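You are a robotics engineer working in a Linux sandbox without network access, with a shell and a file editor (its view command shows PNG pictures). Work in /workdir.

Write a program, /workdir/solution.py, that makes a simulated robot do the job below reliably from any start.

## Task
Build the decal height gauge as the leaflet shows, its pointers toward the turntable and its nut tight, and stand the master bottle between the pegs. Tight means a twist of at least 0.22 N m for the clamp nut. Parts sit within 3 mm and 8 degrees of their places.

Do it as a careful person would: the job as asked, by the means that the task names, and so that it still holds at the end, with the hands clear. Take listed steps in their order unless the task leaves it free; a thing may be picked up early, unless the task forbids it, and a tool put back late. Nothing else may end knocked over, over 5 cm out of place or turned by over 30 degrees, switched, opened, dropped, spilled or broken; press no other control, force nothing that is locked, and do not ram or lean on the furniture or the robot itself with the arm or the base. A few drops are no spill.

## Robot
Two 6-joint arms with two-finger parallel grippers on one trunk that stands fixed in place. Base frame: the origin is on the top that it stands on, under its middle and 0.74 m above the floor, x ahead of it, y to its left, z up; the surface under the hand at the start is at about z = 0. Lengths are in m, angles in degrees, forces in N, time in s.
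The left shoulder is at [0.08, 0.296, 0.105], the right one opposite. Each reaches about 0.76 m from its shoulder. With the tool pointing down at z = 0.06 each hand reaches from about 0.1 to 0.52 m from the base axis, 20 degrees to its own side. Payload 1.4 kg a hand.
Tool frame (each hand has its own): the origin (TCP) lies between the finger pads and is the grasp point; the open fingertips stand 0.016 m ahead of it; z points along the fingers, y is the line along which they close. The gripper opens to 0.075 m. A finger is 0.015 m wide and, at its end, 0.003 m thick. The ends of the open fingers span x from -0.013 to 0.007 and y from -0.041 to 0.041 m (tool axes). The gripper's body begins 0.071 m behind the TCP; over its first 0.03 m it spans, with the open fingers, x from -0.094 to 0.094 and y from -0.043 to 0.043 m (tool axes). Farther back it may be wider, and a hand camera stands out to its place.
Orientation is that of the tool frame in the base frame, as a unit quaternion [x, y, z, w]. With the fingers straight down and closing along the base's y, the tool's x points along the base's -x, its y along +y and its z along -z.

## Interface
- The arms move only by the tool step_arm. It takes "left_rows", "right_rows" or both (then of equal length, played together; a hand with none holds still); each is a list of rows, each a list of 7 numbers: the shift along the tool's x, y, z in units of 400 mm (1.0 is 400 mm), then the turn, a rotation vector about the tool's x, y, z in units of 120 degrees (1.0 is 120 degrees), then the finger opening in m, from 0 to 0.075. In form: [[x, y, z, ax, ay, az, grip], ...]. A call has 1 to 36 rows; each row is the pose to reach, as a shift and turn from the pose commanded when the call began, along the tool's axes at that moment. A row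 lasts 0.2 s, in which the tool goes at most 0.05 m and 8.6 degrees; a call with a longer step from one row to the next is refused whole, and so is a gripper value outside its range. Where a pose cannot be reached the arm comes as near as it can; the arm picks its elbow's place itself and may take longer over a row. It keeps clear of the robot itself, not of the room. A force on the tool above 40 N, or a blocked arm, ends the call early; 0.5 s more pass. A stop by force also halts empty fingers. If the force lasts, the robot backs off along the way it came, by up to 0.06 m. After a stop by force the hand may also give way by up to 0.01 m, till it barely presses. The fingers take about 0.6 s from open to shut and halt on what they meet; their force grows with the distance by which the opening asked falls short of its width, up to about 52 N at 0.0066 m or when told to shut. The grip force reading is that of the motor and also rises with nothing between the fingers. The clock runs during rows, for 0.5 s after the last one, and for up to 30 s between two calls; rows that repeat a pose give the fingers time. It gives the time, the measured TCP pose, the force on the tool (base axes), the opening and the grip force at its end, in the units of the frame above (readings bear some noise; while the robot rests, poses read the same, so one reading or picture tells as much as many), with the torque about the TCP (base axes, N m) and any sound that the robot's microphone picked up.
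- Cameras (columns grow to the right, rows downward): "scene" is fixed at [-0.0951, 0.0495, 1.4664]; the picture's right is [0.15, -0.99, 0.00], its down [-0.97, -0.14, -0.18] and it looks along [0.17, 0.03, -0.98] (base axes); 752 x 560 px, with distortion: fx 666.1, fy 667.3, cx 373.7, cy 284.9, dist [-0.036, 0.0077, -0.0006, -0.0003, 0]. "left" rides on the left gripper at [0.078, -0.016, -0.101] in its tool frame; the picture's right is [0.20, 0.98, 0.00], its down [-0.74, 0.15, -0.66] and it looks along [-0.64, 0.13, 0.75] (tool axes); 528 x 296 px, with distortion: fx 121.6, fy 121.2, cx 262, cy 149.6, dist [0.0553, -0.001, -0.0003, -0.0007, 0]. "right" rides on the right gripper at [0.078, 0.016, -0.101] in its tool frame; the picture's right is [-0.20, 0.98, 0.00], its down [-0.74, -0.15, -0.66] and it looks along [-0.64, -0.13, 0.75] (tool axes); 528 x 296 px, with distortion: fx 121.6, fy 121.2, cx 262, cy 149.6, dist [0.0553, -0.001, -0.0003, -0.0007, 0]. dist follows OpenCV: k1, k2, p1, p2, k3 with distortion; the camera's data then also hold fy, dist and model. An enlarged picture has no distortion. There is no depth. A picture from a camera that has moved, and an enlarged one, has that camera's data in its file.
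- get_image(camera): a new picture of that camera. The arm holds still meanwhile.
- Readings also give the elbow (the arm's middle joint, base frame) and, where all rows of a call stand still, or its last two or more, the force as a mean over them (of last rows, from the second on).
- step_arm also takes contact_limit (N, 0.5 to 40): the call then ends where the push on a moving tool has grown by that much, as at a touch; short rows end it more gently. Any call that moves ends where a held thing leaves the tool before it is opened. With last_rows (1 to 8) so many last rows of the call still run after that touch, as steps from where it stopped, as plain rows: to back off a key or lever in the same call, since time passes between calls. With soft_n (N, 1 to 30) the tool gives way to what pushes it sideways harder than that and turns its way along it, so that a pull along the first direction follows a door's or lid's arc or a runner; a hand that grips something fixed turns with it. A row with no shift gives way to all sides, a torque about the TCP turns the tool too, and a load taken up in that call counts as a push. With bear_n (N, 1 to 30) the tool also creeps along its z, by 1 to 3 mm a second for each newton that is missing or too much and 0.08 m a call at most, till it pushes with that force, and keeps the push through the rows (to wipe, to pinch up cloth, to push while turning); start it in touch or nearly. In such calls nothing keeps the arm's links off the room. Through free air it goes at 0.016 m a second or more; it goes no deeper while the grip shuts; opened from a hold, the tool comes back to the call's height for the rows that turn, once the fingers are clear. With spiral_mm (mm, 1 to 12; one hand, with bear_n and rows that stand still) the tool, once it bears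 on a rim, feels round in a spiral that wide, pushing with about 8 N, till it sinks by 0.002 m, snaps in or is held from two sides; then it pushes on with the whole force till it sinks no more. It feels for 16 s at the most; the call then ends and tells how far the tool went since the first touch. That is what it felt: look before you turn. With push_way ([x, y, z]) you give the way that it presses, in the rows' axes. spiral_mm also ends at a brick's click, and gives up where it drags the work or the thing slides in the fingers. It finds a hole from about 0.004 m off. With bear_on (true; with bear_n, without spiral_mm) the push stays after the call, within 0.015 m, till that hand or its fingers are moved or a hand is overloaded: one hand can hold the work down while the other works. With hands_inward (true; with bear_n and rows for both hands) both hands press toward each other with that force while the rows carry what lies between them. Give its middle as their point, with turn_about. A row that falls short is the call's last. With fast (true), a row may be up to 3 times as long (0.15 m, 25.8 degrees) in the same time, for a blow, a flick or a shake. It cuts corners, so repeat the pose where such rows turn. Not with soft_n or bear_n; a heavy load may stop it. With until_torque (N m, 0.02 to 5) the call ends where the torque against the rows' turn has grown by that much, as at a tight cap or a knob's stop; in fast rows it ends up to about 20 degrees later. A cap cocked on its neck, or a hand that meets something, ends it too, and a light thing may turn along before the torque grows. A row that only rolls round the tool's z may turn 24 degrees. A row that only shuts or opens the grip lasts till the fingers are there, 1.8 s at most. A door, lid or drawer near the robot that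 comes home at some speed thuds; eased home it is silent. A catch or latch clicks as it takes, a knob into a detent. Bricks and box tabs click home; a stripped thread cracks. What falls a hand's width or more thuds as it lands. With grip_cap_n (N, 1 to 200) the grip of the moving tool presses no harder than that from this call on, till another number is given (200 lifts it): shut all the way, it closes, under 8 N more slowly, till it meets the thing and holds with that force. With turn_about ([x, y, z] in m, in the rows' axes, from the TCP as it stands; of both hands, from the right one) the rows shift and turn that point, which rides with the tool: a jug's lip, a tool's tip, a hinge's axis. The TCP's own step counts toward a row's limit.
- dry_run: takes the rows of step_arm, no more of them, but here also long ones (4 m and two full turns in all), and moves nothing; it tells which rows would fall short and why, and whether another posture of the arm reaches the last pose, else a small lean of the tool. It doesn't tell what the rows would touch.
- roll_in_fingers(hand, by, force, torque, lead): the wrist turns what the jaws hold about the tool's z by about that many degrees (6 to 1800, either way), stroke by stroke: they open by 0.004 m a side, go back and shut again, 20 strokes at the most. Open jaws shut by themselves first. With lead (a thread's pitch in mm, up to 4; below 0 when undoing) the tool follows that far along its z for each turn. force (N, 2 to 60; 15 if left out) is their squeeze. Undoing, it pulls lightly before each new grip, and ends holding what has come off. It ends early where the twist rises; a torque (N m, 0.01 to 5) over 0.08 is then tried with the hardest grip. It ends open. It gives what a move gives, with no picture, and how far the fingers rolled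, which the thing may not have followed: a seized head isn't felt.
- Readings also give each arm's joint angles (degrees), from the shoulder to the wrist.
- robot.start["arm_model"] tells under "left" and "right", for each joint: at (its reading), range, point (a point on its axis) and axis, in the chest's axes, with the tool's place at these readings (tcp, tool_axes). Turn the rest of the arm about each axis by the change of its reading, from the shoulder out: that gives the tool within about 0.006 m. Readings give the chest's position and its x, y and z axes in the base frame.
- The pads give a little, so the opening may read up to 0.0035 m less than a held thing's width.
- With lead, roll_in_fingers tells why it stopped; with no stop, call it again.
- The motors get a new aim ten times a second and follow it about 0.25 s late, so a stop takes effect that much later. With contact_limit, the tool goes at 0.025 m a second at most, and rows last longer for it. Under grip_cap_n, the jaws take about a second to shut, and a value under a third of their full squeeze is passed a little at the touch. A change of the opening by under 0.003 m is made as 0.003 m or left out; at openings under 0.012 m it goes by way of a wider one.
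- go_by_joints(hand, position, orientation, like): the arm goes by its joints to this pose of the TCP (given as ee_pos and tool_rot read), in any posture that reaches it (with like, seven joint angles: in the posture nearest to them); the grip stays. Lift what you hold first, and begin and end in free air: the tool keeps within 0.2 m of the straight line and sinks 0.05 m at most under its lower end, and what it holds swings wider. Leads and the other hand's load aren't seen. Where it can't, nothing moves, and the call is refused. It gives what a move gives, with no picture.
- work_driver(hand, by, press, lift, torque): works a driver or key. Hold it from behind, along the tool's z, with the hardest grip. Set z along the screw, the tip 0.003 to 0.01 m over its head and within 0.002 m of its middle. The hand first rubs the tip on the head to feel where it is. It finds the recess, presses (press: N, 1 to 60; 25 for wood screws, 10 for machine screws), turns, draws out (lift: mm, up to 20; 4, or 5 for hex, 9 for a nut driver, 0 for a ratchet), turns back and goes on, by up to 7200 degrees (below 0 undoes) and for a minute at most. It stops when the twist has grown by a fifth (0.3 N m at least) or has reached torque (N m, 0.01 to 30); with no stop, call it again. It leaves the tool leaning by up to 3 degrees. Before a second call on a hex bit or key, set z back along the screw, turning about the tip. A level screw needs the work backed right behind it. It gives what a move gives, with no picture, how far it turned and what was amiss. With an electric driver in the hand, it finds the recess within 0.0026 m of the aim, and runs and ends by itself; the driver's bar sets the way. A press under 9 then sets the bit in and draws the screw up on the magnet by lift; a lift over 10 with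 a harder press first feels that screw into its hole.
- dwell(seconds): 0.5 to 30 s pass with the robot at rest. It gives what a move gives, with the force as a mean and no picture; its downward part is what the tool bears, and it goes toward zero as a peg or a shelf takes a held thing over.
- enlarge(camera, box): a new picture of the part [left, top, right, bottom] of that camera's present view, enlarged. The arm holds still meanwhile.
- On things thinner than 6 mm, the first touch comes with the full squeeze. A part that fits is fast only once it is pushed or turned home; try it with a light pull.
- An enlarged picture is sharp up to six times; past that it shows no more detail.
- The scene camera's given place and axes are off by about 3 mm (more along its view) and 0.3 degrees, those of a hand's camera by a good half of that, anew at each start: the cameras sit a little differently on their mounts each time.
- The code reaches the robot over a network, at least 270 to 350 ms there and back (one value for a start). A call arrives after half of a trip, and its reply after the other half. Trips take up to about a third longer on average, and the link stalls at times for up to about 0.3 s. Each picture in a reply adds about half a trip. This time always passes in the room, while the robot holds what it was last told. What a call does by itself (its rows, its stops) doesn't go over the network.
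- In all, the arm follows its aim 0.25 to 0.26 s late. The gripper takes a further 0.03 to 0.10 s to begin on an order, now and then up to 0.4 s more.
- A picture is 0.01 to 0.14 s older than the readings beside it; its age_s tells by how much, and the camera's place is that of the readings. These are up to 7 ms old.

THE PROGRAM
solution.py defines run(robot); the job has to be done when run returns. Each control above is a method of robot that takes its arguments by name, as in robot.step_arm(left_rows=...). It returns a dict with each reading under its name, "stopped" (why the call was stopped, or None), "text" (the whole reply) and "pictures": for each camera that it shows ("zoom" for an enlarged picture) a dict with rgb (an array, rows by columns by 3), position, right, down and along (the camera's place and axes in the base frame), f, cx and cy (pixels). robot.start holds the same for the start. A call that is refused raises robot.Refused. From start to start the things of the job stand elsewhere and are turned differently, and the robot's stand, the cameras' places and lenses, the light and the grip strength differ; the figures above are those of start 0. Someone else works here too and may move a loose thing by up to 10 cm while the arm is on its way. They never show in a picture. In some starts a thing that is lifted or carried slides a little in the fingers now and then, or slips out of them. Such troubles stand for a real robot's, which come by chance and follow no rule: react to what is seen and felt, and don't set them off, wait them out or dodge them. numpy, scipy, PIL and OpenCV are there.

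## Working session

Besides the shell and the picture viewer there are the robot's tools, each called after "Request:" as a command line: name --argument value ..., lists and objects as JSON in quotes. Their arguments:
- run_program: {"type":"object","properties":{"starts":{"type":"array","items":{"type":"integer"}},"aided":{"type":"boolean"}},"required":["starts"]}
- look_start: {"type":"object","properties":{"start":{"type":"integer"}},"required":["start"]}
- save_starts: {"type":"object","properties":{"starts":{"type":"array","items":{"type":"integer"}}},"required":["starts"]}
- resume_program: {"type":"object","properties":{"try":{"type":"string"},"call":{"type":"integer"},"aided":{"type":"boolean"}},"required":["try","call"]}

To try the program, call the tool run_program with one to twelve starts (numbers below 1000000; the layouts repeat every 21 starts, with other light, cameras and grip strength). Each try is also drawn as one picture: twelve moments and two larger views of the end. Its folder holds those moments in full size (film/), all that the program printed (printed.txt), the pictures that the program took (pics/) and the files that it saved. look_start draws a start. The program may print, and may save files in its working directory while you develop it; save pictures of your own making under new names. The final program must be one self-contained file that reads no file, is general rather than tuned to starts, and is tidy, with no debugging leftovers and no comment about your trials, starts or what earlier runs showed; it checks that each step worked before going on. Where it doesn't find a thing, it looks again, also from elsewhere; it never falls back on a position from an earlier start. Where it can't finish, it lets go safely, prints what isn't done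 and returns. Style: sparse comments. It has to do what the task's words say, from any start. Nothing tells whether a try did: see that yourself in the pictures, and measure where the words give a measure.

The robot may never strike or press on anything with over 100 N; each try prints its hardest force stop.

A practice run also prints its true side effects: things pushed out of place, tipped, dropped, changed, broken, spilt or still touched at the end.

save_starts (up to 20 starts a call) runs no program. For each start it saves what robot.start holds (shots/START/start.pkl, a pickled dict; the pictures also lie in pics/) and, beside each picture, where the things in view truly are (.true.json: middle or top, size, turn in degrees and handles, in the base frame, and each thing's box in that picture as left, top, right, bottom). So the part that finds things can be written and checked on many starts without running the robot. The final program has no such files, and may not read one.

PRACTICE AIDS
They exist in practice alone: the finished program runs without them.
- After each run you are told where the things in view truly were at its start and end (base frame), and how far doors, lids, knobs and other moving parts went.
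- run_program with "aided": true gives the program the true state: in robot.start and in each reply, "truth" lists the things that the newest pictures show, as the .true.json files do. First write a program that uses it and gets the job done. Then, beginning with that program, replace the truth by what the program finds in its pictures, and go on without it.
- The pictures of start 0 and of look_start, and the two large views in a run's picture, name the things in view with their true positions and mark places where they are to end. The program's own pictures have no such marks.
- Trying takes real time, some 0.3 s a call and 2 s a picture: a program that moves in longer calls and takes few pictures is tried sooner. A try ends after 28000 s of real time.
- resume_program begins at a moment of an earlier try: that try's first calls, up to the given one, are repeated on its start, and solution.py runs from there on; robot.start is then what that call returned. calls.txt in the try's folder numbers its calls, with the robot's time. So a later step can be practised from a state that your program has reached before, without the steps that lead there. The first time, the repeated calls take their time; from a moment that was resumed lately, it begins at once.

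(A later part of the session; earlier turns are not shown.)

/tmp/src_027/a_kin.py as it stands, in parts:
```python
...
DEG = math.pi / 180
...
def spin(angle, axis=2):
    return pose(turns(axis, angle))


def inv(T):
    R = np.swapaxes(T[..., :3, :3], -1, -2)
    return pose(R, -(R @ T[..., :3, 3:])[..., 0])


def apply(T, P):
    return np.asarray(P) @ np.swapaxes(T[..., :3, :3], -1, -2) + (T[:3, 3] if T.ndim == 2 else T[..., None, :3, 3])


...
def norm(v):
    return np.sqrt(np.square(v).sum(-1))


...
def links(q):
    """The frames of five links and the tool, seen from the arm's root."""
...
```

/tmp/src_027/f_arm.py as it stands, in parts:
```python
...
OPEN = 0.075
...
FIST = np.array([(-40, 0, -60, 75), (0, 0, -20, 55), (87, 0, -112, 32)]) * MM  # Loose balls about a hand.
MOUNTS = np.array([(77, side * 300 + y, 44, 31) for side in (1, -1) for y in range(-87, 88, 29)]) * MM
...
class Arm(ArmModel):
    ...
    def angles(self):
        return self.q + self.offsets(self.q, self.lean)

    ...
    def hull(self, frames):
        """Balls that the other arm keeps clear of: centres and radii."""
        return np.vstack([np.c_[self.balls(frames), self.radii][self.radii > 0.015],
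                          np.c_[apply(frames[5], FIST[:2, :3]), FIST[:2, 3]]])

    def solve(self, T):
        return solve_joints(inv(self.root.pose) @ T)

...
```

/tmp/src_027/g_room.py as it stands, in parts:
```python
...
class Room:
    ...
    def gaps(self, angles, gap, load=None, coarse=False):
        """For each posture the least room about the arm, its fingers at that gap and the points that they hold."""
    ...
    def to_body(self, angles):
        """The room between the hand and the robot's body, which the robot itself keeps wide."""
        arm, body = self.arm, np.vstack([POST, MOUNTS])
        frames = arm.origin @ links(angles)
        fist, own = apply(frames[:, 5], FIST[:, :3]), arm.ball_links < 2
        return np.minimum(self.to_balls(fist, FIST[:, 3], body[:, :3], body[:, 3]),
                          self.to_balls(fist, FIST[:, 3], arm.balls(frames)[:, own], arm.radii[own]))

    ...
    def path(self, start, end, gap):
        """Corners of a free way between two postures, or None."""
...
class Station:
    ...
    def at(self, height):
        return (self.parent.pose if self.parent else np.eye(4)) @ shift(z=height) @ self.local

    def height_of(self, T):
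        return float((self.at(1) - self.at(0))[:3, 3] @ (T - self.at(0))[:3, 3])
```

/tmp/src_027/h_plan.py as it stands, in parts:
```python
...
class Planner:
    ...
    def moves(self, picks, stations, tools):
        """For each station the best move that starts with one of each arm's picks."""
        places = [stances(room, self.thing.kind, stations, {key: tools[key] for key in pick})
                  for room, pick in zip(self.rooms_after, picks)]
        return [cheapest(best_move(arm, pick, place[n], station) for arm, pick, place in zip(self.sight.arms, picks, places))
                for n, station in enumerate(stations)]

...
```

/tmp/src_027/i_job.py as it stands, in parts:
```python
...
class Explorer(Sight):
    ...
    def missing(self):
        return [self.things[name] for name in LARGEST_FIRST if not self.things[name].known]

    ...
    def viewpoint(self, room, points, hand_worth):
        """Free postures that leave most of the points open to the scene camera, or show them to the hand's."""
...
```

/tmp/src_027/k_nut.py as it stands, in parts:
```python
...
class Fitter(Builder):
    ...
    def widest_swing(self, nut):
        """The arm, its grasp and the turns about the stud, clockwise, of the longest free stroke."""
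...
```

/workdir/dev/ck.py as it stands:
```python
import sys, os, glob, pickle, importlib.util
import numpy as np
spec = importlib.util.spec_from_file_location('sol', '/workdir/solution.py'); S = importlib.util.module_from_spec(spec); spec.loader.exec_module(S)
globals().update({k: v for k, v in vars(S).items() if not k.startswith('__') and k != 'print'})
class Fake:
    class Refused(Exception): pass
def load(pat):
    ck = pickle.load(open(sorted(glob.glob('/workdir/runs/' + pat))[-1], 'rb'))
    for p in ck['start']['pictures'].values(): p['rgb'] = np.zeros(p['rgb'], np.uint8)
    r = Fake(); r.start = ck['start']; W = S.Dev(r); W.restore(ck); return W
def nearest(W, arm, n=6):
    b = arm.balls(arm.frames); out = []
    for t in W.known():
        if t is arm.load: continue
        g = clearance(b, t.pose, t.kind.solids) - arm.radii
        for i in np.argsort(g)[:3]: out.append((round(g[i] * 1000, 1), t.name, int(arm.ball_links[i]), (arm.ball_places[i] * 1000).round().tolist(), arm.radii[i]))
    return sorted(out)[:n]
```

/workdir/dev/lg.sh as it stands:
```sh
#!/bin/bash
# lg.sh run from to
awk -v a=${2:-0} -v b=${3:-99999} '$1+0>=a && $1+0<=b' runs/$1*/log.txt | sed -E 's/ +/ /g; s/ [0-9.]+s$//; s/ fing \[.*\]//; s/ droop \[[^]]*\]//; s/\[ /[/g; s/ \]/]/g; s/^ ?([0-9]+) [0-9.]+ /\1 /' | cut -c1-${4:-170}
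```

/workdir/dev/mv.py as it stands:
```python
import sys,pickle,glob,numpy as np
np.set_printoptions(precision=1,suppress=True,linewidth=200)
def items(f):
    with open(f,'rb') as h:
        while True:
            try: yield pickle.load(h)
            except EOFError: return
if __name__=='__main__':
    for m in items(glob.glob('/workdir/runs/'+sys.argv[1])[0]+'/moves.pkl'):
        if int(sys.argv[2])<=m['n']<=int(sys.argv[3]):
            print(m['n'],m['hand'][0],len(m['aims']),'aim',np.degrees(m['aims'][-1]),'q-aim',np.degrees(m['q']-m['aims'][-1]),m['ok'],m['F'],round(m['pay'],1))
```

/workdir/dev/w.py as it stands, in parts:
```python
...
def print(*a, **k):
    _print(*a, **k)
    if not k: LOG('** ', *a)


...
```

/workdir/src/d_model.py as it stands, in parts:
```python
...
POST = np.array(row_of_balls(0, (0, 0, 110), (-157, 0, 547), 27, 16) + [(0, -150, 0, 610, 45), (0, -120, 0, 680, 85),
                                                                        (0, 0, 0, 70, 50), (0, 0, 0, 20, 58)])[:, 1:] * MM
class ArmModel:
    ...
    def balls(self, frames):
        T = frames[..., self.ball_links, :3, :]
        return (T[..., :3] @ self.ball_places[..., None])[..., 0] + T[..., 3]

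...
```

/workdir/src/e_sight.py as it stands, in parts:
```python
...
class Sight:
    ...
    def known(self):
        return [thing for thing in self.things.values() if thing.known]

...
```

```bash
cd /workdir; python dev/mv.py 027_start8 769 777; grep -n "^ 77[0-3]" runs/027_start8/log.txt | cut -c1-420; cd dev; cat > aa.py <<'E'
from ck import *
from mv import items
W=load('027_start8/ck_0769*'); L,R=W.arms
def gap(ql,qr):
    a=np.c_[L.balls(L.origin@links(ql)),L.radii]; b=np.c_[R.balls(R.origin@links(qr)),R.radii]
    d=norm(a[:,None,:3]-b[:,:3])-a[:,None,3]-b[:,3]; i,j=np.unravel_index(d.argmin(),d.shape)
    ha,hb=L.hull(L.origin@links(ql)),R.hull(R.origin@links(qr))
    return f'{d.min()*1000:.0f}',L.ball_links[i],L.ball_places[i]*1000,L.radii[i],R.ball_links[j],R.ball_places[j]*1000,R.radii[j], f'hull {1000*(norm(ha[:,None,:3]-hb[:,:3])-ha[:,None,3]-hb[:,3]).min():.0f}'
print(L.aim/DEG,L.parked,R.aim/DEG)
for m in items('/workdir/runs/027_start8/moves.pkl'):
    if m['n'] in (770,771):
        print(m['n'],m['hand'],len(m['aims']))
        for k,q in enumerate(m['aims']):
            if m['n']==771 and k<8 or 17<k<27 and m['n']==770: print(k+1,q/DEG,*gap(L.aim,q))
        print('end',m['q']/DEG,*gap(L.aim,m['q']))
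E
python aa.py
```

```text
770 r 25 aim [ 72.8  13.3 -18.8  46.   -0.5  -0.1] q-aim [-3.6  4.1 -5.6  9.1 -3.6  1.1] False [7.2, -0.2, -3.5] 0.0
771 r 10 aim [ 72.8  13.3 -18.8  46.   -0.5  -0.1] q-aim [ -3.5   5.  -11.4  15.1  -4.7   1. ] False [9.2, 1.0, -2.9] 0.0
772 r 11 aim [ 72.8  13.3 -18.8  46.   -0.5  -0.1] q-aim [ -3.5   5.4 -13.4  17.2  -4.6   1. ] False [7.0, -8.1, -15.7] 0.0
773 l 76 aim [  1.8 -26.7  18.7  24.2  -0.8  -0.5] q-aim [-76.9  -8.4 -24.8  50.6  -6.5   7.8] False [-2.7, 0.0, -0.6] 0.0
774 l 24 aim [ -0.6 -18.2  16.1  29.8  -0.8  -0.5] q-aim [-1.5  0.2 -2.   1.   1.5 -0.1] True [-0.7, -1.0, 2.7] 0.0
776 r 15 aim [ -1.6 -15.7   4.9  61.8  -1.   -0.7] q-aim [ 1.1 -0.3  0.9  0.7 -0.5  0.5] True [2.1, -0.1, 3.1] 0.0
700: 770 1566.1   !! step_arm None ['right hand out of reach, approached as far as the arm can: row 22 (row 22: the arm would meet the other arm; short by 0.009 m and 1.0 degrees)']
701: 770 1566.1 **  the right arm was stopped on its way
702: 771 1568.4   !! step_arm None ['right hand out of reach, approached as far as the arm can: row 5 (row 5: the arm would meet the other arm; short by 0.008 m and 2.0 degrees)']
703: 771 1568.4 **  the right arm was stopped on its way
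704: 772 1570.2   !! step_arm None ['right hand out of reach, approached as far as the arm can: row 3 (row 3: the arm would meet the other arm; short by 0.007 m and 0.0 degrees)']
705: 772 1570.2 **  the right arm was stopped on its way
706: 772 1570.2 Traceback (most recent call last):
720: 772 1570.2 **  Trouble('the nut could not be tightened')
721: 773 1577.5   !! step_arm stopped in row 24 (left hand): the arm was blocked (hand on the other arm); the commanded pose is now the measured one ['left hand out of reach, approached as far as the arm can: row 23 (row 23: the arm would meet the other arm; short by 0.02 m and 5.0 degrees)']
[-47.7 -33.7   8.1  76.1   0.5  -3.6] False [ -1.8  29.1 -10.6  56.8  -0.9  -0.7]
770 right 25
19 [ 63.7  16.9 -26.   53.8  -0.4  -0.3] 6 5 [-86.  34. -71.] 0.014 5 [-86.  34. -71.] 0.014 hull -48
20 [ 68.1  16.1 -26.1  52.7  -0.4  -0.2] -19 5 [-86.   0. -71.] 0.014 5 [-86.  34. -71.] 0.014 hull -83
21 [ 71.3  15.5 -26.2  51.9  -0.4  -0.2] -21 5 [-69. -17. -71.] 0.014 5 [-69.  34. -71.] 0.014 hull -105
22 [ 72.8  15.2 -26.2  51.5  -0.5  -0.1] -26 5 [-86. -34. -71.] 0.014 4 [66.  0.  0.] 0.033 hull -113
23 [ 72.8  14.8 -24.3  50.1  -0.5  -0.1] -26 4 [66.  0.  0.] 0.033 5 [-86.  34. -71.] 0.014 hull -113
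24 [ 72.8  13.8 -20.7  47.4  -0.5  -0.1] -29 5 [-86. -17. -71.] 0.014 5 [-85.   0. -95.] 0.022 hull -111
25 [ 72.8  13.3 -18.8  46.   -0.5  -0.1] -32 5 [-86. -17. -71.] 0.014 5 [-85.   0. -95.] 0.022 hull -109
end [ 69.2  17.4 -24.4  55.1  -4.1   0.9] -3 5 [-52.  17. -71.] 0.014 5 [-86.  34. -71.] 0.014 hull -76
771 right 10
1 [ 69.1  18.  -26.9  56.5  -4.    0.9] -11 5 [-69.  17. -71.] 0.014 5 [-86.  34. -71.] 0.014 hull -80
2 [ 69.1  19.1 -30.9  59.4  -4.    0.9] -17 5 [-69.  17. -71.] 0.014 5 [-86.  34. -71.] 0.014 hull -83
3 [ 69.1  19.7 -33.   60.8  -4.    0.9] -17 5 [-69.  17. -71.] 0.014 5 [-86.  34. -71.] 0.014 hull -83
4 [ 69.8  19.  -31.8  59.3  -3.4   0.7] -20 5 [-69.   0. -71.] 0.014 5 [-86.  34. -71.] 0.014 hull -89
5 [ 71.   17.5 -29.6  56.1  -2.2   0.4] -21 5 [-69. -17. -71.] 0.014 5 [-69.  34. -71.] 0.014 hull -100
6 [ 72.2  16.  -27.3  53.   -1.    0. ] -24 4 [66.  0.  0.] 0.033 5 [-86.  34. -71.] 0.014 hull -109
7 [ 72.8  15.3 -26.2  51.5  -0.5  -0.1] -26 5 [-86. -34. -71.] 0.014 4 [66.  0.  0.] 0.033 hull -113
8 [ 72.8  14.8 -24.3  50.1  -0.5  -0.1] -26 4 [66.  0.  0.] 0.033 5 [-86.  34. -71.] 0.014 hull -113
end [ 69.4  18.4 -30.2  61.1  -5.1   0.9] -14 5 [-69.   0. -71.] 0.014 5 [-86.  34. -71.] 0.014 hull -78
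```

```bash
cd /workdir/dev; cat > aa.py <<'E'
from ck import *
import time
W=load('027_start8/ck_0769*'); L,R=W.arms
room=W.room(L); print(L.angles/DEG, room.gaps(L.angles[None],OPEN,None,True), room.gaps(L.angles[None],L.gap,None,True), room.to_body(L.angles[None]), L.gap, nearest(W,L), L.exit, [t.name for t in W.missing()])
points=[t.middle for t in W.known()]
for a in W.viewpoint(room,np.array(points),0):
    t0=time.time(); p=room.path(L.angles,a,L.gap); print(a/DEG, p and len(p), time.time()-t0)
E
OMP_NUM_THREADS=1 python aa.py; cd ..; dev/lg.sh 027_start8 755 770 200; dev/lg.sh 027_start5 0 999 | grep -B6 -A3 "no free way"|cut -c1-150;  dev/lg.sh 027_start2 0 999 | grep -B4 -A3 "no free way"|cut -c1-150
```

```text
[-47.9 -33.2   9.1  78.8   1.4  -3. ] [0.] [0.] [0.] 0.0457 [(np.float64(8.1), 'plate', 0, [0.0, 0.0, -75.0], np.float64(0.046)), (np.float64(29.0), 'peg 1', 0, [20.0, 0.0, -12.0], np.float64(0.056)), (np.float64(30.4), 'cross', 0, [20.0, 0.0, -12.0], np.float64(0.056)), (np.float64(31.0), 'cross', 0, [0.0, 0.0, -75.0], np.float64(0.046)), (np.float64(32.3), 'plate', 0, [20.0, 0.0, -12.0], np.float64(0.056)), (np.float64(34.5), 'peg 2', 0, [20.0, 0.0, -12.0], np.float64(0.056))] None []
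[42.7  6.  10.  49.8  0.   0. ] 4 0.06378531455993652
[ 43.2  -9.  -31.8  60.2   0.    0. ] 2 0.010725021362304688
[47.7  9.5  0.9 19.9  0.   0. ] 3 0.03997516632080078
[48.  -4.9 -7.6 28.3  0.   0. ] 2 0.012568950653076172
755 glide err [-0.4 0.8 -2.3] 0.3 pay 0.0 F [-0.7, 0.4, -1.0]
756 see left z5.1 nut 0.77/1.0
757 glide err [-0.4 0.3 0.1] 0.1 pay 0.0 F [0.2, 0.6, -0.1]
758 held gap 34.8 off [-0.3 0. 0.4] [-0. 0. -0.]
759 glide err [-0. -0.1 0.1] 0.1 pay 0.2 F [-0.4, 0.2, -0.4]
760 travel left [-47.8 -32.3 6.6 77.9 0.8 -4.]
761 see left z1.6 plate 0.93/0.0; column 0.65/0.1 e=[-0.8 4.7 0.3]y-0.4t0; nut 0.74/1.0
762 glide err [-1. 0.2 0.4] 0.2 pay 0.2 F [1.4, 0.8, -1.4]
763 see left z4.9 column 0.72/0.1 e=[-0.8 4.7 0.3]y-0.4t0; nut 0.75/1.0
764 sink to 2.0: from [-1.1 0.5 12.3] [0.1 0.1 -0.2] got [-0.5 -0.1 3.3] [-0.1 -0.2 0.1] True F [0.3, -0.3, 0.1]
765 sink to -1.5: from [-0.5 -0.1 3.3] [-0.1 -0.2 0.1] got [-1.1 1.3 0.7] [-0.2 -0.1 0.1] True F [-0.7, -0.4, 0.0]
767 see left z4.2 nut 0.77/1.0
769 see left z4.2 nut 0.63/1.0
769 == clamp
770 !! step_arm None ['right hand out of reach, approached as far as the arm can: row 22 (row 22: the arm would meet the other arm; short by 0.009 m and 1.0 degrees)']
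770 ** the right arm was stopped on its way
366 see left z2.9 plate 0.79/0.2; bottle 0.69/0.7
367 glide err [1. 0.9 -0.6] 0.5 pay 0.0 F [-0.7, -0.6, -0.3]
368 see left z3.2 plate 0.89/0.1; bottle 0.57/0.6
369 glide err [-0.8 -0.3 -0.5] 0.2 pay 0.0 F [1.6, 0.7, 0.9]
370 held gap 33.8 off [-0.7 0. -0.2] [-0. -0.2 0.]
371 glide err [-0.2 0.3 -0.7] 0.2 pay 4.3 F [0.2, -0.6, -4.0]
371 ** no free way for the left arm
372 travel left [-33.7 -7.6 -2.4 75.3 1.3 -8.4]
373 see left z1.9 plate 0.67/0.6; cross 0.32/0.8; peg 1 0.33/0.8; peg 4 0.38/0.9; orange pointer 0.31/0.5; bottle 0.68/1.0
374 glide err [-0.8 -0. -0.2] 0.1 pay 4.7 F [-0.9, 1.8, -6.5]
214 see scene z2.9
215 see scene z2.4 plate 0.64/0.2
215 planned in
215 pick cross left grip 0 tilt 35 slant 0 cost 4.8 short 0 
215 ** no free way for the left arm
216 see scene z2.9 plate 0.77/0.2
217 see scene z2.9
218 see scene z2.4 plate 0.67/0.2
```

```bash
cd /workdir/dev; cat > aa.py <<'E'
from ck import *
from mv import items
W=load('027_start8/ck_0769*'); nut=W.things['nut']
arm,tool,yaws=W.widest_swing(nut); print(arm.hand,yaws[[0,-1]]/DEG)
poses=lambda yaw,above: W.home.at(W.home.height_of(nut.pose) + above) @ spin(yaw) @ tool @ inv(arm.fingers.local)
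print(arm.solve(poses(yaws[::3],0.02))/DEG)
for run,ns in (('027_start18',(87,89)),('027_start6',(520,522))):
    W=load(run+'/ck_*'); R=W.arms[1]; room=W.room(R)
    for m in items(f'/workdir/runs/{run}/moves.pkl'):
        if m['n'] in ns:
            for k,q in enumerate([*m['aims'][:4],m['q']]):
                F=R.origin@links(q); b=R.balls(F); fist=apply(F[5],FIST[:,:3]); body=np.vstack([POST,MOUNTS])
                d=norm(b[:,None]-body[:,:3])-body[:,3]-R.radii[:,None]; d[R.ball_links<2]=1; i,j=np.unravel_index(d.argmin(),d.shape)
                print(m['n'],k+1,q/DEG,f'body {room.to_body(q[None])[0]*1000:.0f}','lens',fist[2]*1000,'tcp',F[5,:3,3]*1000,f'true {d.min()*1000:.0f}',R.ball_links[i],R.ball_places[i]*1000,body[j]*1000, 'low',(b[:,2]-R.radii)[R.ball_links>1].min().round(3))
E
OMP_NUM_THREADS=1 python aa.py; grep -n "FIST\|MOUNTS" *.py | head
```

```text
right [ 36. -72.]
[[ 61.1  43.1 -67.5  87.8  45.5 -54.1]
 [ 63.8  22.9 -31.4  57.9  33.7 -31.9]
 [ 67.8  15.5 -19.9  46.3  18.1 -14.5]
 [ 72.8  13.3 -16.7  43.1   0.5   0.6]
 [ 77.7  15.7 -20.4  46.9 -17.   15.6]
 [ 81.8  23.4 -32.7  59.2 -32.5  33. ]
 [ 84.4   nan   nan   nan -44.   54.9]]
87 1 [103.5 -44.   68.5  15.6  -9.3  13.8] body -24 lens [  14.2 -204.2   65. ] tcp [ 19.9 -62.6  60.6] true 23 5 [-86.  34. -71.] [-20.9   0.  168.3  27. ] low 0.05
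87 2 [105.1 -42.3  67.2  15.5 -11.3  16.4] body -29 lens [   6.5 -199.7   68.6] tcp [ 15.9 -58.3  64. ] true 18 5 [-86.  34. -71.] [-20.9   0.  168.3  27. ] low 0.054
87 3 [105.9 -41.3  68.2  13.3 -11.5  17.1] body -32 lens [   3.  -198.    63.4] tcp [ 12.  -56.5  59.4] true 15 5 [-86.  34. -71.] [-20.9   0.  168.3  27. ] low 0.049
87 4 [105.9 -41.1  71.5   9.  -10.   16. ] body -32 lens [   4.2 -199.7   49.6] tcp [  8.5 -58.   47. ] true 18 5 [-86.  34. -71.] [-20.9   0.  168.3  27. ] low 0.035
87 5 [104.7 -43.   65.4  19.6 -10.7  14.4] body -23 lens [  12.5 -205.4   76.6] tcp [ 18.9 -63.9  68.4] true 21 5 [-86.  34. -71.] [-20.9   0.  168.3  27. ] low 0.061
89 1 [104.5 -43.3  67.1  17.7  -9.9  13.7] body -23 lens [  13.6 -206.    70. ] tcp [ 17.8 -64.5  62.5] true 22 5 [-86.  34. -71.] [-20.9   0.  168.3  27. ] low 0.055
89 2 [104.7 -43.1  67.6  16.8  -9.9  14. ] body -24 lens [  12.7 -205.4   67.7] tcp [ 16.8 -63.8  60.6] true 21 5 [-86.  34. -71.] [-20.9   0.  168.3  27. ] low 0.053
89 3 [105.6 -41.9  65.7  17.9 -11.6  16. ] body -27 lens [   7.3 -202.    74. ] tcp [ 15.7 -60.6  66.6] true 18 5 [-86.  34. -71.] [-20.9   0.  168.3  27. ] low 0.059
89 4 [105.8 -41.6  66.2  17.  -11.7  16.2] body -28 lens [   6.3 -201.2   71.7] tcp [ 14.6 -59.8  64.6] true 17 5 [-86.  34. -71.] [-20.9   0.  168.3  27. ] low 0.057
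89 5 [104.8 -43.   65.4  19.6 -10.8  14.4] body -23 lens [  12.6 -205.4   76.6] tcp [ 18.9 -64.   68.3] true 21 5 [-86.  34. -71.] [-20.9   0.  168.3  27. ] low 0.061
520 1 [ 82.3  -8.5  51.9  14.2 -38.9  49.7] body -1 lens [ 47.  -71.6  44.8] tcp [177.5 -16.7  36.7] true -3 5 [  87.   19. -112.] [ 0.  0. 20. 58.] low 0.03
520 2 [ 81.4 -10.1  55.6   9.9 -36.7  47.1] body 6 lens [ 48.2 -81.4  37.7] tcp [176.7 -21.9  28.9] true 4 5 [  87.   19. -112.] [ 0.  0. 20. 58.] low 0.023
520 3 [ 81.2  -9.8  57.1   7.5 -36.3  46.3] body 8 lens [ 48.8 -83.9  31.8] tcp [176.7 -23.1  23.2] true 5 5 [  87.   19. -112.] [ 0.  0. 20. 58.] low 0.017
520 4 [ 82.   -7.9  54.7   9.6 -38.3  48.3] body 0 lens [ 48.  -75.6  33. ] tcp [177.6 -18.6  25.2] true -2 5 [  87.   19. -112.] [ 0.  0. 20. 58.] low 0.018
520 5 [ 81.6 -10.5  52.6  14.6 -37.4  48.5] body 5 lens [ 47.4 -77.3  49.5] tcp [176.9 -20.2  39.9] true 4 5 [  87.   19. -112.] [ 0.  0. 20. 58.] low 0.034
522 1 [ 81.3 -11.1  54.1  12.9 -36.5  47.6] body 8 lens [ 47.6 -81.   46.5] tcp [176.3 -22.2  36.6] true 6 5 [  87.   19. -112.] [ 0.  0. 20. 58.] low 0.032
522 2 [ 82.   -9.2  52.4  14.1 -38.3  49.5] body 1 lens [ 46.8 -73.8  45.5] tcp [177.1 -18.4  36.5] true -1 5 [  87.   19. -112.] [ 0.  0. 20. 58.] low 0.03
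522 3 [ 82.   -8.9  52.8  13.3 -38.3  49.5] body 0 lens [ 46.7 -73.8  43.2] tcp [177.  -18.5  34.3] true -1 5 [  87.   19. -112.] [ 0.  0. 20. 58.] low 0.028
522 4 [ 81.3 -10.4  55.4  10.7 -36.5  47.7] body 6 lens [ 47.3 -81.2  39.7] tcp [176.  -22.5  30. ] true 4 5 [  87.   19. -112.] [ 0.  0. 20. 58.] low 0.025
522 5 [ 81.8 -10.2  52.6  14.6 -37.6  48.8] body 4 lens [ 46.8 -77.   48.3] tcp [176.4 -20.3  38.6] true 3 5 [  87.   19. -112.] [ 0.  0. 20. 58.] low 0.033
aa.py:12:                F=R.origin@links(q); b=R.balls(F); fist=apply(F[5],FIST[:,:3]); body=np.vstack([POST,MOUNTS])
```

```bash
cd /workdir; dev/lg.sh 027_start10 120 175 190 | grep -v "glide err" | head -70; ls runs/027_start10/film | head -20
```

```text
120 see left z4.7 plate 0.89/0.1; bush 0.87/1.0 e=[-3.4 0.1 0.7]t0
120 == bearing
121 see scene z4.1 plate 0.65/0.1
121 found peg 3 [597.2 273.7 3.] up 1.0
122 see scene z3.0 plate 0.77/0.1
123 see scene z2.8 plate 0.70/0.2
124 see scene z2.8 plate 0.85/0.3
124 planned in
124 pick bottle left grip 0 tilt 54 slant 0 cost 1.3 short 0 relay
125 travel left [-13.7 21.7 -23.4 35.4 -0.6 2.7]
126 see left z1.6 bottle 0.86/0.5
127 see left z2.6 bottle 0.77/0.4
129 see left z3.2 bottle 0.75/0.3
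133 held gap 33.9 off [0.3 0. 0.7] [0. -0.1 -0.]
136 travel left [-131.9 -27.2 22.5 37.9 -1.2 4.9]
137 see left z1.3 bottle 0.81/0.6
139 see left z1.3 bottle 0.83/0.6
144 sink to -1.5: from [-1. 0.4 4.8] [0.2 0.1 -0.2] got [4.9 -0.1 4.6] [-0.3 -1. 0.3] False F [0.4, 0.0, -3.8]
146 see left z1.3 bottle 0.79/0.6
148 see left z1.3 bottle 0.81/0.6
153 sink to -1.5: from [2.4 0.4 6.6] [-0. -0.4 0.2] got [5.8 -0.9 4.6] [-0.4 -1.1 0.1] False F [0.6, 0.1, -4.3]
155 see left z1.3 bottle 0.82/0.6
157 see left z1.3 bottle 0.80/0.6
162 sink to -1.5: from [1.2 1.4 5.5] [-0.1 -0.2 0.2] got [5.7 -0.7 4.8] [-0.4 -1.1 0.1] False F [-0.4, -0.1, -4.6]
163 ** the bottle does not go home
166 travel left [-16.1 15.7 -14.6 32.8 1.8 1.8]
167 see left z1.3 bottle 0.84/0.6
169 see left z1.3 bottle 0.82/0.6
170 sink to -1.5: from [-1.6 -1.7 0.8] [0.2 0.4 -0.2] got [0.6 -1.5 0.9] [-0.1 -0.2 -0.2] True F [0.9, -0.3, -3.7]
172 see left z1.3 bottle 0.85/0.4
174 see scene z3.0 plate 0.92/0.1
175 see scene z2.8 plate 0.88/0.2
00_0s.png
01_61s.png
02_104s.png
03_178s.png
04_293s.png
05_413s.png
06_644s.png
07_850s.png
08_1054s.png
09_1306s.png
10_1528s.png
11_1847s.png
```

```bash
cd /workdir; dev/lg.sh 027_start10 690 800 190 | grep -v "see scene"
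```

```text
692 ** nut tightened; the motors read 0.66 N m
692 == bottle
693 planned in
693 pick bottle left grip 0 tilt 51 slant 0 cost 1.1 short 0 
695 travel left [-15.9 21.2 -24.4 39.9 0.9 1.1]
696 see left z1.6 bottle 0.84/0.5
697 see left z2.7 bottle 0.80/0.4
698 glide err [1.5 1.7 1.4] 0.2 pay 0.0 F [1.5, -0.3, 1.1]
699 see left z3.2 bottle 0.79/0.3
700 glide err [-0.1 1.5 0.1] 0.1 pay 0.0 F [1.4, 0.4, 1.1]
701 glide err [0.8 1.6 0.3] 0.1 pay 0.0 F [1.5, 0.2, -0.4]
702 glide err [-0.4 -0. -0.2] 0.1 pay 0.0 F [2.3, -0.7, 0.9]
703 held gap 33.6 off [-0.4 0. 0.2] [-0. -0. 0.]
704 !! step_arm stopped in row 12 (left hand): the held thing left the tool; the commanded pose is now the measured one []
704 glide err [13.5 -1.3 32.3] 6.4 pay 3.9 F [0.1, -0.1, 0.2]
704 ** the bottle did not come up
709 travel left [99.9 27.6 -29.1 17.9 22.2 93.6]
711 travel right [0.1 -17.8 -37.1 56.1 -25.2 45.7]
720 found bottle [571.3 159.2 0.] up 1.0
720 planned in
721 travel right [-11. -22.9 -13.2 54.9 -3.3 2.2]
721 pick bottle left grip 0 tilt 90 slant 0 cost 1.9 short 0 
722 travel left [-15.9 4.9 29.6 -36.7 2.2 1.9]
723 see left z1.3 bottle 0.81/0.1
724 see left z2.1 bottle 0.63/0.2
725 glide err [1.2 2.8 0.1] 0.4 pay 0.0 F [1.1, -0.5, -0.7]
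726 see left z3.1 bottle 0.65/0.1
727 glide err [-0.4 0.6 -0.1] 0.1 pay 0.0 F [0.8, -1.3, 1.1]
728 held gap 33.6 off [0.1 -0. 0.6] [0. -0. 0.]
729 !! step_arm stopped in row 14 (left hand): the held thing left the tool; the commanded pose is now the measured one []
729 glide err [4.9 -1.4 47.7] 7.6 pay 3.9 F [-2.6, -0.2, -0.7]
729 ** the bottle did not come up
734 travel left [86.1 22.3 -39.3 47.3 12.2 -68.4]
736 travel right [-2.6 -17.3 -25.4 20.2 25.9 -31.5]
745 found bottle [561.8 159.7 0.] up 1.0
745 planned in
746 travel left [11.1 15.5 0.3 37.7 1.4 1.]
746 pick bottle right grip 0 tilt 90 slant 0 cost 2.2 short 0 
747 travel right [41.5 37.3 -16.9 -21.8 2.1 1.3]
748 see right z1.3 bottle 0.83/0.1
749 see right z1.9 bottle 0.74/0.2
750 glide err [0.8 -0.9 -2.6] 0.3 pay 0.0 F [-0.2, 0.3, -1.3]
751 see right z3.2 bottle 0.74/0.1
752 glide err [0.8 -0.1 -1.1] 0.3 pay 0.0 F [0.8, 0.5, 0.0]
753 glide err [0.2 0.4 -3.] 0.2 pay 0.0 F [0.8, -0.7, -0.8]
754 glide err [-0.3 -0.4 0.7] 0.1 pay 0.0 F [0.4, -0.6, -0.2]
755 held gap 33.9 off [0.7 -0. 0.5] [-0. 0.1 -0.]
756 !! step_arm stopped in row 28 (right hand): the arm was blocked; the commanded pose is now the measured one []
756 glide err [-2.6 -1.9 -30.1] 5.5 pay 3.9 F [-0.2, 1.0, -2.2]
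756 ** the bottle did not come up
757 !! step_arm stopped in row 25 (right hand): the arm was blocked; the commanded pose is now the measured one []
759 travel right [74.7 -38.6 62.2 -24.1 -1.8 1.5]
760 see right z1.3 bottle 0.75/0.2
761 glide err [0.2 -1.3 -4.8] 1.0 pay 4.6 F [-0.4, 0.3, -5.9]
762 see right z1.3 plate 0.96/0.0; bottle 0.81/0.2
763 glide err [0.3 0.4 0.9] 0.2 pay 4.9 F [1.6, 0.7, -5.3]
764 see right z1.3 bottle 0.81/0.2
765 sink to -1.5: from [-0.1 -0.4 5.1] [-0.2 0.2 -0.2] got [0.8 1.6 1.1] [0.3 -0.2 0.1] True F [1.0, -1.0, -6.3]
767 see right z1.3 bottle 0.73/0.2
769 planned in
770 travel right [-2.9 -20.1 -27.1 72.3 -2.9 1.1]
770 pick bottle left grip 0 tilt 35 slant 0 cost 1.1 short 0 
772 travel left [-70.3 -18.2 6.5 64.5 -1.7 4.8]
773 see left z1.7 plate 0.82/0.1; bottle 0.82/0.7
774 see left z2.9 bottle 0.68/0.6
775 glide err [0.5 0.3 0.4] 0.2 pay 0.0 F [1.2, 0.3, -0.4]
776 see left z3.2 bottle 0.65/0.6
777 glide err [-0.1 0.7 -0.1] 0.2 pay 0.0 F [0.3, 0.8, -1.5]
778 held gap 33.6 off [-0.5 -0. 0.4] [0. 0.2 -0.]
779 glide err [0.1 0.6 0.4] 0.1 pay 4.0 F [0.3, 0.0, -4.2]
780 travel left [-15.4 2.9 -21.2 71.2 0.5 1.5]
781 see left z1.4 plate 0.84/0.0; bottle 0.87/0.8
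782 see left z1.9 plate 0.90/0.0; bottle 0.82/0.9
783 glide err [0.3 1.1 -1.] 0.3 pay 4.2 F [1.8, -0.9, -2.0]
784 see left z1.3 plate 0.92/0.0; bottle 0.83/0.9
785 see left z2.0 plate 0.93/0.0; cross 0.74/0.0 e=[-2.8 0.7 -0.]y-0.1t0; bottle 0.82/0.8
786 glide err [-0.9 -1. -0.6] 0.3 pay 4.0 F [-1.8, 0.8, -7.9]
787 see left z1.3 plate 0.91/0.0; bottle 0.83/0.9
788 see left z2.0 plate 0.93/0.0; cross 0.73/0.0 e=[-2.8 0.7 -0.]y-0.1t0; bottle 0.81/0.9
789 sink to 10.0: from [-0.9 0.3 19.9] [-0.1 0.1 -0.2] got [0.5 2.5 8.3] [0.3 -0.1 -0.1] True F [-1.3, -0.1, -4.8]
790 sink to -1.5: from [0.5 2.5 8.3] [0.3 -0.1 -0.1] got [-0.4 0.4 0.4] [-0.1 0. -0.] True F [-0.2, 0.4, -4.5]
792 see left z2.0 plate 0.87/0.0; bottle 0.81/0.8
794 see left z2.2 plate 0.89/0.0; bottle 0.77/0.8
794 ** DONE
795 travel left [1.6 -0.4 7.4 18.6 1.5 1.3]
```

```bash
cd /workdir; python dev/mv.py 027_start10 700 705; python dev/mv.py 027_start10 727 730; python dev/mv.py 027_start10 753 765;  dev/lg.sh 027_start5 0 999 | grep -B14 -A12 "missed the nut"|cut -c1-150
```

```text
700 l 13 aim [-15.9  19.2 -12.7  29.6   1.2   1. ] q-aim [-0.   0.1  0.3  0.   0.  -0.1] True [1.4, 0.4, 1.1] 0.0
701 l 16 aim [-16.   19.2 -12.7  29.6   1.2   1. ] q-aim [ 0.   0.3  0.   0.1 -0.1 -0. ] True [1.5, 0.2, -0.4] 0.0
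702 l 12 aim [-16.   19.1 -12.7  29.6   1.2   1. ] q-aim [-0.1  0.2  0.2  0.1 -0.1 -0.1] True [2.3, -0.7, 0.9] 0.0
703 l 2 aim [-16.   19.1 -12.7  29.6   1.2   1. ] q-aim [-0.   0.2  0.2  0.1 -0.2 -0.1] True [0.3, -0.6, -0.8] 0.0
704 l 25 aim [-15.9  19.5 -25.8  35.5   1.1   1.1] q-aim [ 0.1  1.3 -1.   0.4 -0.1  0.5] False [0.1, -0.1, 0.2] 3.9
705 l 2 aim [-15.9  20.8 -26.8  35.9   1.    1.6] q-aim [ 0. -0.  0.  0.  0.  0.] True [0.1, -0.1, 1.2] 0.0
727 l 14 aim [-16.2   8.7  35.8 -47.1   1.8   1.4] q-aim [-0.   0.2  0.2  0.2  0.1 -0.1] True [0.8, -1.3, 1.1] 0.0
728 l 2 aim [-16.2   8.7  35.8 -47.1   1.8   1.4] q-aim [-0.   0.2  0.2  0.1  0.1 -0.1] True [1.0, 0.0, -0.2] 0.0
729 l 26 aim [-16.1   3.1  28.9 -43.4   1.8   1.4] q-aim [ 0.1  0.8 -1.   1.6 -0.4  0.4] False [-2.6, -0.2, -0.7] 3.9
730 l 2 aim [-16.1   4.   27.9 -41.8   1.4   1.8] q-aim [-0.1 -0.1  0.   0.   0.1 -0. ] True [-0.2, -0.5, -0.2] 0.0
753 r 16 aim [ 41.9  40.1 -10.5 -30.4   1.2   2. ] q-aim [ 0.   0.4  0.2 -0.   0.1  0.1] True [0.8, -0.7, -0.8] 0.0
754 r 12 aim [ 41.9  40.  -10.5 -30.4   1.1   2. ] q-aim [-0.   0.1  0.3 -0.1  0.1  0. ] True [0.4, -0.6, -0.2] 0.0
755 r 2 aim [ 41.9  40.  -10.5 -30.4   1.1   2. ] q-aim [ 0.   0.1  0.3 -0.1  0.1  0. ] True [-1.7, -1.1, 0.4] 0.0
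756 r 28 aim [ 41.8  35.8 -17.6 -28.4   1.4   2. ] q-aim [ 0.1  2.9  2.2 10.1  0.1  0. ] False [-0.2, 1.0, -2.2] 3.9
757 r 25 aim [ 41.8  36.  -17.7 -28.5   1.2   2. ] q-aim [ 0.   2.   2.5  7.3  0.1 -0.1] False [0.2, -0.6, -3.1] 3.9
758 r 30 aim [ 74.4 -40.5  59.2 -28.2  -1.3   2.5] q-aim [ 0.9  2.2  5.7 -0.4 -0.9 -2.6] True [-1.1, 3.3, -3.1] 3.9
761 r 20 aim [ 74.5 -37.8  66.7 -39.4  -1.6   2.1] q-aim [-0.   1.1  2.   6.6  0.2  0. ] True [-0.4, 0.3, -5.9] 3.9
763 r 16 aim [ 74.6 -37.9  66.7 -40.9  -1.6   2.2] q-aim [ 0.   1.2  1.7  7.2 -0.2  0.1] True [1.6, 0.7, -5.3] 4.6
765 r 12 aim [ 74.6 -37.2  67.9 -43.5  -1.5   2.2] q-aim [ 0.1  1.2  1.9  6.9 -0.   0.1] True [1.0, -1.0, -6.3] 4.9
626 glide err [2.2 1.4 -0.2] 0.4 pay 0.2 F [0.8, 0.0, -0.6]
627 see left z4.8 column 0.75/0.1 e=[2.5 -2.7 0.]y0.2t0; nut 0.83/0.9
628 glide err [0.7 0. -0.] 0.1 pay 0.2 F [1.3, -0.8, 0.8]
629 see left z4.8 column 0.79/0.1 e=[2.5 -2.7 0.]y0.2t0; nut 0.84/0.9
630 sink to 2.0: from [0.9 0.9 12.2] [0.1 0. 0.2] got [-2. -0.1 0.] [0.1 0.3 -0.1] True F [-1.9, 2.8, -2.8]
631 sink to -1.5: from [-2. -0.1 0.] [0.1 0.3 -0.1] got [-1.7 -0.1 0.7] [0.1 -0.1 0.] True F [-0.4, 0.7, 1.2]
633 see left z4.2 nut 0.79/1.0
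635 see left z4.1 nut 0.73/1.0
635 == clamp
636 travel right [33.9 14.6 -17.9 49.8 -4.9 1.4]
637 see right z3.2 nut 0.82/0.9
638 glide err [18.6 -38.7 -5.9] 8.3 pay 0.0 F [4.4, -8.5, -2.5]
640 see right z5.6 washer 0.16/0.9; nut 0.23/0.8
641 !! step_arm stopped in row 7 (right hand): the torque grew by the amount asked; the commanded pose is now the measured one []
641 ** the fingers missed the nut
645 travel right [-1.2 4.1 -36.5 51.8 2.1 0.2]
647 travel left [-37.2 11.9 -13. 39.4 -1.4 -3.9]
648 see left z3.1 nut 0.80/1.0
649 glide err [-0.6 0.2 1.4] 0.2 pay 0.0 F [0.0, 0.8, 0.1]
651 see left z5.3 nut 0.85/1.0
652 nut h 7.13 pad [3.7 1.7 26.7] yaw 174.5 gap 34.8 tw 0.13
654 see left z5.3 nut 0.87/1.0
655 nut h 6.54 pad [2. 3. 24.7] yaw 174.5 gap 34.4 tw 0.10
657 see left z5.3 nut 0.83/1.0
658 nut h 6.19 pad [2.6 2.8 23.6] yaw 174.1 gap 34.0 tw 0.15
660 see left z5.4 nut 0.82/1.0
661 nut h 5.87 pad [1.8 2.8 22.9] yaw 174.5 gap 34.4 tw 0.12
```

```bash
cd /workdir; dev/lg.sh 027_start2 60 150 200 | grep -v "see scene" | sed -n 1,75p
```

```text
60 found peg 3 [600.2 274.7 3.] up 1.0
61 found peg 4 [632. 306.7 3.] up 1.0
64 planned in
64 pick bush left grip 0 tilt 20 slant 0 cost 0.2 short 0 
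65 travel left [-19.7 35.9 -18.5 48. -3.1 10.5]
66 see left z1.9 plate 0.92/0.1; rack 0.42/0.7; bush 0.84/1.0 e=[1.7 0.1 -0.1]t0; peg 2 0.13/0.5; peg 3 0.11/0.8; peg 4 0.18/0.7
67 see left z5.3 bush 0.68/1.0 e=[1.6 0.2 -0.1]t0
68 found peg 3 [600. 274.9 3.] up 1.0
69 found peg 4 [631.8 306.8 3.] up 1.0
72 planned in
72 pick bush left grip 0 tilt 20 slant 0 cost 0.2 short 0 
73 travel left [-19.7 36. -18.5 48. -3.1 10.5]
74 see left z1.9 plate 0.92/0.1; bush 0.79/1.0 e=[1.6 0.1 -0.3]t0; peg 3 0.15/0.6; peg 4 0.13/0.6
75 see left z5.3 bush 0.73/1.0 e=[1.5 0.1 -0.3]t0
76 glide err [-0.5 0.7 0.6] 0.2 pay 0.0 F [-3.0, 1.2, -1.5]
77 see left z6.0 bush 0.76/1.0 e=[1.2 0.1 -0.]t0
78 glide err [2.1 1.8 -0.4] 0.2 pay 0.0 F [2.7, -0.6, 0.9]
79 glide err [0.3 -0. -0.5] 0.1 pay 0.0 F [-2.3, 1.1, -0.6]
80 held gap 18.9 off [0.3 0. -0.4] [-0. 0.1 0.]
81 glide err [0. -0.5 3.2] 0.3 pay 0.2 F [-1.8, 0.7, -1.6]
82 travel left [-19. 8.5 18. 41.2 0.8 -1.6]
83 see left z1.7 plate 0.64/0.5; bush 0.67/0.9 e=[0.1 -2. -0.5]t2
84 glide err [-0.6 0. -1.4] 0.2 pay 0.2 F [0.4, -1.0, -0.9]
85 see left z6.0 plate 0.78/0.0; bush 0.87/0.8 e=[1.2 -0.6 -1.]t1
86 glide err [-0.1 -1.6 0.1] 0.3 pay 0.2 F [0.0, -0.4, -1.2]
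87 see left z6.0 plate 0.77/0.0; bush 0.87/0.8 e=[0.8 -0.9 -0.9]t1
88 glide err [0.3 -0.4 -0.7] 0.1 pay 0.2 F [-1.6, 0.2, -0.4]
89 see left z6.0 plate 0.79/0.0; bush 0.88/0.8 e=[0.5 -0.1 -0.8]t0
90 sink to 16.0: from [0.1 -0.6 25.5] [-0.1 0.1 -0.1] got [0. 0. 15.6] [-0.2 0.1 0.] True F [-0.5, -0.2, -1.6]
91 sink to -1.5: from [0. 0. 15.6] [-0.2 0.1 0.] got [0. -0.9 0.2] [-0.2 -0.1 -0.1] True F [-0.5, 0.5, -0.7]
93 see left z4.8 plate 0.86/0.0; bush 0.82/1.0 e=[-0.8 -0.8 0.1]t0
95 see left z5.3 plate 0.89/0.1; bush 0.80/1.0 e=[-0.7 -0.8 0.1]t0
95 == bearing
98 planned in
98 pick bearing left grip 0 tilt 10 slant 0 cost 0.0 short 0 
99 travel left [11.7 32.9 -13.1 55.3 1.7 -1.5]
100 see left z1.9 bearing 0.41/1.0 e=[-1.1 0.3 0.2]t0
101 see left z4.5 bearing 0.55/1.0 e=[-1.4 0.1 0.3]t0
102 glide err [-1.5 -1. -0.9] 0.5 pay 0.0 F [0.2, 0.2, -0.4]
103 see left z4.9 bearing 0.74/1.0 e=[-1.6 0.1 0.3]t0
104 glide err [1.2 0.3 0.3] 0.1 pay 0.0 F [0.6, 0.0, -0.1]
105 held gap 42.9 off [1.4 -0. 0.2] [0. 0.2 -0.]
106 glide err [-0.8 -0.6 -3.2] 0.5 pay 0.2 F [-1.9, 0.5, -1.3]
107 travel left [-18.1 16.8 5.3 54.1 1.9 -2.9]
108 see left z1.7 plate 0.80/0.4; bearing 0.70/1.0 e=[-3.1 -0.3 0.7]t0
109 glide err [0.3 1.6 -0.8] 0.3 pay 0.2 F [0.6, -0.8, -0.5]
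110 see left z4.7 plate 0.87/0.1; bearing 0.76/1.0 e=[-2.4 -0.3 0.9]t0
111 glide err [-0. 0.2 0.1] 0.1 pay 0.2 F [2.6, 0.1, -0.9]
112 see left z4.7 plate 0.90/0.1; bearing 0.76/1.0 e=[-3.2 -0.3 0.9]t0
117 sink to 16.0: from [-0.2 0.4 26.2] [-0.1 0. 0.1] got [2. -0. 23.3] [0.4 -0.9 -0.4] False F [0.8, -0.4, 2.2]
119 see left z1.6 plate 0.78/0.4; bearing 0.70/1.0 e=[-2.7 0.1 1.8]t1
120 glide err [0.3 -0.8 1.5] 0.4 pay 0.2 F [-1.3, 0.4, -0.8]
121 see left z4.7 plate 0.88/0.1; bearing 0.78/1.0 e=[-2.9 -0.5 1.3]t1
126 sink to 16.0: from [0.6 -0.4 27.7] [-0.1 -0.3 -0.1] got [2.1 1.1 23.4] [0.7 -1.1 -0.3] False F [-3.0, 0.8, 0.1]
128 see left z1.6 plate 0.78/0.4; bearing 0.71/1.0 e=[-2.4 0.1 1.5]t1
129 glide err [-0.7 0.9 -1.4] 0.2 pay 0.2 F [0.2, 0.5, -1.8]
130 see left z4.7 plate 0.88/0.1; bearing 0.77/1.0 e=[-2.8 -0.5 1.3]t0
131 sink to 16.0: from [-0.7 -0. 24.6] [-0.1 0. 0.1] got [0.7 0.3 16.7] [-0. 0. 0.1] True F [0.6, -0.8, -0.5]
132 sink to -1.5: from [0.7 0.3 16.7] [-0. 0. 0.1] got [0.2 -0.7 1.5] [0.2 -0.3 -0.] True F [-0.3, 0.7, 1.0]
134 see left z3.9 plate 0.87/0.1; bearing 0.68/0.8 e=[-2.2 -0.4 0.6]t0
136 see left z4.5 plate 0.84/0.1; bearing 0.69/0.9 e=[-2.1 -0.4 0.6]t0
136 == cross
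139 planned in
139 pick bottle left grip 0 tilt 57 slant 0 cost 1.4 short 0 relay
140 travel left [-11.6 23.1 -23.7 30.1 -1.7 2.8]
141 see left z1.6 bottle 0.86/0.4
142 see left z2.6 bottle 0.82/0.3
143 glide err [-0.1 -0.2 -0.1] 0.1 pay 0.0 F [-2.3, 0.7, -2.4]
144 see left z3.2 bottle 0.74/0.3
145 glide err [0.7 -0.1 4.6] 0.6 pay 0.0 F [-1.0, 0.3, -0.5]
146 glide err [0.7 0.4 0.2] 0.1 pay 0.0 F [-1.8, 0.7, -1.1]
147 held gap 33.7 off [0.6 -0. -0.3] [-0. 0. -0.]
148 glide err [0.8 -0.4 -3.8] 0.6 pay 4.3 F [0.8, -0.1, -4.7]
149 travel left [37.6 4.5 -0.5 24.9 -4.5 5.2]
150 see left z1.3 bottle 0.88/0.5
```

```bash
cd /workdir; grep -n "\*\* " runs/027_start{3,8}/log.txt | cut -c1-120 | awk -F'\\*\\*' '{c[$2]++; if(c[$2]<3) print}' | head -30;  dev/lg.sh 027_start8 225 275 200 | grep -v "see scene"
```

```text
runs/027_start3/log.txt:244: 416  586.9 **  the peg 4 is nowhere to be seen
runs/027_start3/log.txt:313: 738  890.6 **  the peg 4 is nowhere to be seen
runs/027_start3/log.txt:729:2644 2772.9 **  Trouble('the peg 4 could not be fitted')
runs/027_start8/log.txt:104: 198  291.1 **  the fingers did not close on the cross
runs/027_start8/log.txt:118: 212  320.8 **  the fingers did not close on the cross
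runs/027_start8/log.txt:305: 388  652.7 **  the peg 2 is not on its seat
runs/027_start8/log.txt:701: 770 1566.1 **  the right arm was stopped on its way
runs/027_start8/log.txt:703: 771 1568.4 **  the right arm was stopped on its way
runs/027_start8/log.txt:720: 772 1570.2 **  Trouble('the nut could not be tightened')
225 travel left [68.1 36.1 -17.4 67.7 0.3 80.8]
226 see left z1.9 cross 0.71/0.9 e=[-3.3 5.4 -0.]y0.1t0
227 see left z3.2 cross 0.66/0.9 e=[-3.3 5.4 -0.]y0.1t0
228 glide err [-0.9 -0.5 -3.3] 0.8 pay 0.0 F [-0.1, -0.3, -0.9]
229 see left z3.2 cross 0.55/0.8 e=[-4.1 5.3 -0.]y0.9t0
230 glide err [-0.6 -0.2 -0.9] 0.7 pay 0.0 F [-0.7, -0.7, 0.2]
232 ** the fingers did not close on the cross
236 planned in
236 pick cross left grip 0 tilt 0 slant 0 cost 5.0 short 0 
238 travel left [79.3 33.9 -14.3 65.9 0.9 -87.7]
239 see left z2.0 cross 0.74/0.9 e=[-3.9 4.2 0.1]y0.7t0
240 see left z3.2 cross 0.56/0.9 e=[-4.1 4.1 0.2]y0.7t0
241 glide err [-0.4 -0.5 -4.5] 0.5 pay 0.0 F [0.0, -0.1, -0.4]
242 see left z3.2 cross 0.54/0.8 e=[-3.7 5.3 0.3]y-0.0t0
243 glide err [0.1 -0.4 -1.2] 0.1 pay 0.0 F [-0.5, -2.4, -0.2]
245 ** the fingers did not close on the cross
249 planned in
249 pick cross left grip 0 tilt 0 slant 0 cost 6.1 short 0 
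250 travel left [68.4 34.8 -16.1 66.8 0.2 79.4]
251 see left z2.0 cross 0.71/1.0 e=[-3.2 5.1 0.3]y0.2t0
252 see left z3.3 cross 0.64/0.9 e=[-3. 4.9 0.4]y0.1t0
253 glide err [-5.2 3. 7.8] 2.0 pay 0.0 F [-1.1, 0.4, 3.3]
254 see left z3.5 cross 0.60/0.8 e=[-0.7 5.6 0.3]y-0.1t0
255 glide err [-5. 5.2 11.6] 2.4 pay 0.0 F [-0.8, -0.2, 5.3]
256 glide err [-5. 5.4 11.5] 2.4 pay 0.0 F [-0.6, 0.7, 5.9]
257 glide err [-5.1 5. 11.2] 2.4 pay 0.0 F [-0.4, -0.9, 7.0]
259 !! step_arm None ["left hand out of reach, approached as far as the arm can: row 1 (row 1: the arm can't take that pose from this posture; short by 0.0 m and 3.0 degrees)"]
259 ** the fingers did not close on the cross
263 planned in
263 pick cross left grip 0 tilt 0 slant 0 cost 5.7 short 0 
265 travel left [67.1 31.3 -7.5 61.8 0.7 99.1]
266 see left z1.9 cross 0.20/0.9 e=[-14.8 -16.8 0.3]y-4.1t0
267 see left z3.0 cross 0.12/0.9 e=[-14.8 -16.8 0.3]y-4.1t0
269 see left z1.3 plate 0.47/0.3
269 found cross [199.2 726.1 -0.] up 1.0
272 planned in
272 pick cross left grip 0 tilt 0 slant 0 cost 6.2 short 0 
273 travel left [67. 38.3 -20.4 68.1 0.6 95.8]
274 see left z1.9 cross 0.63/0.9 e=[-2. 5.2 0.1]y0.0t0; peg 1 0.25/0.7; peg 2 0.26/0.6
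275 see left z3.2 cross 0.60/0.9 e=[-2. 5.1 0.1]y-0.1t0
```

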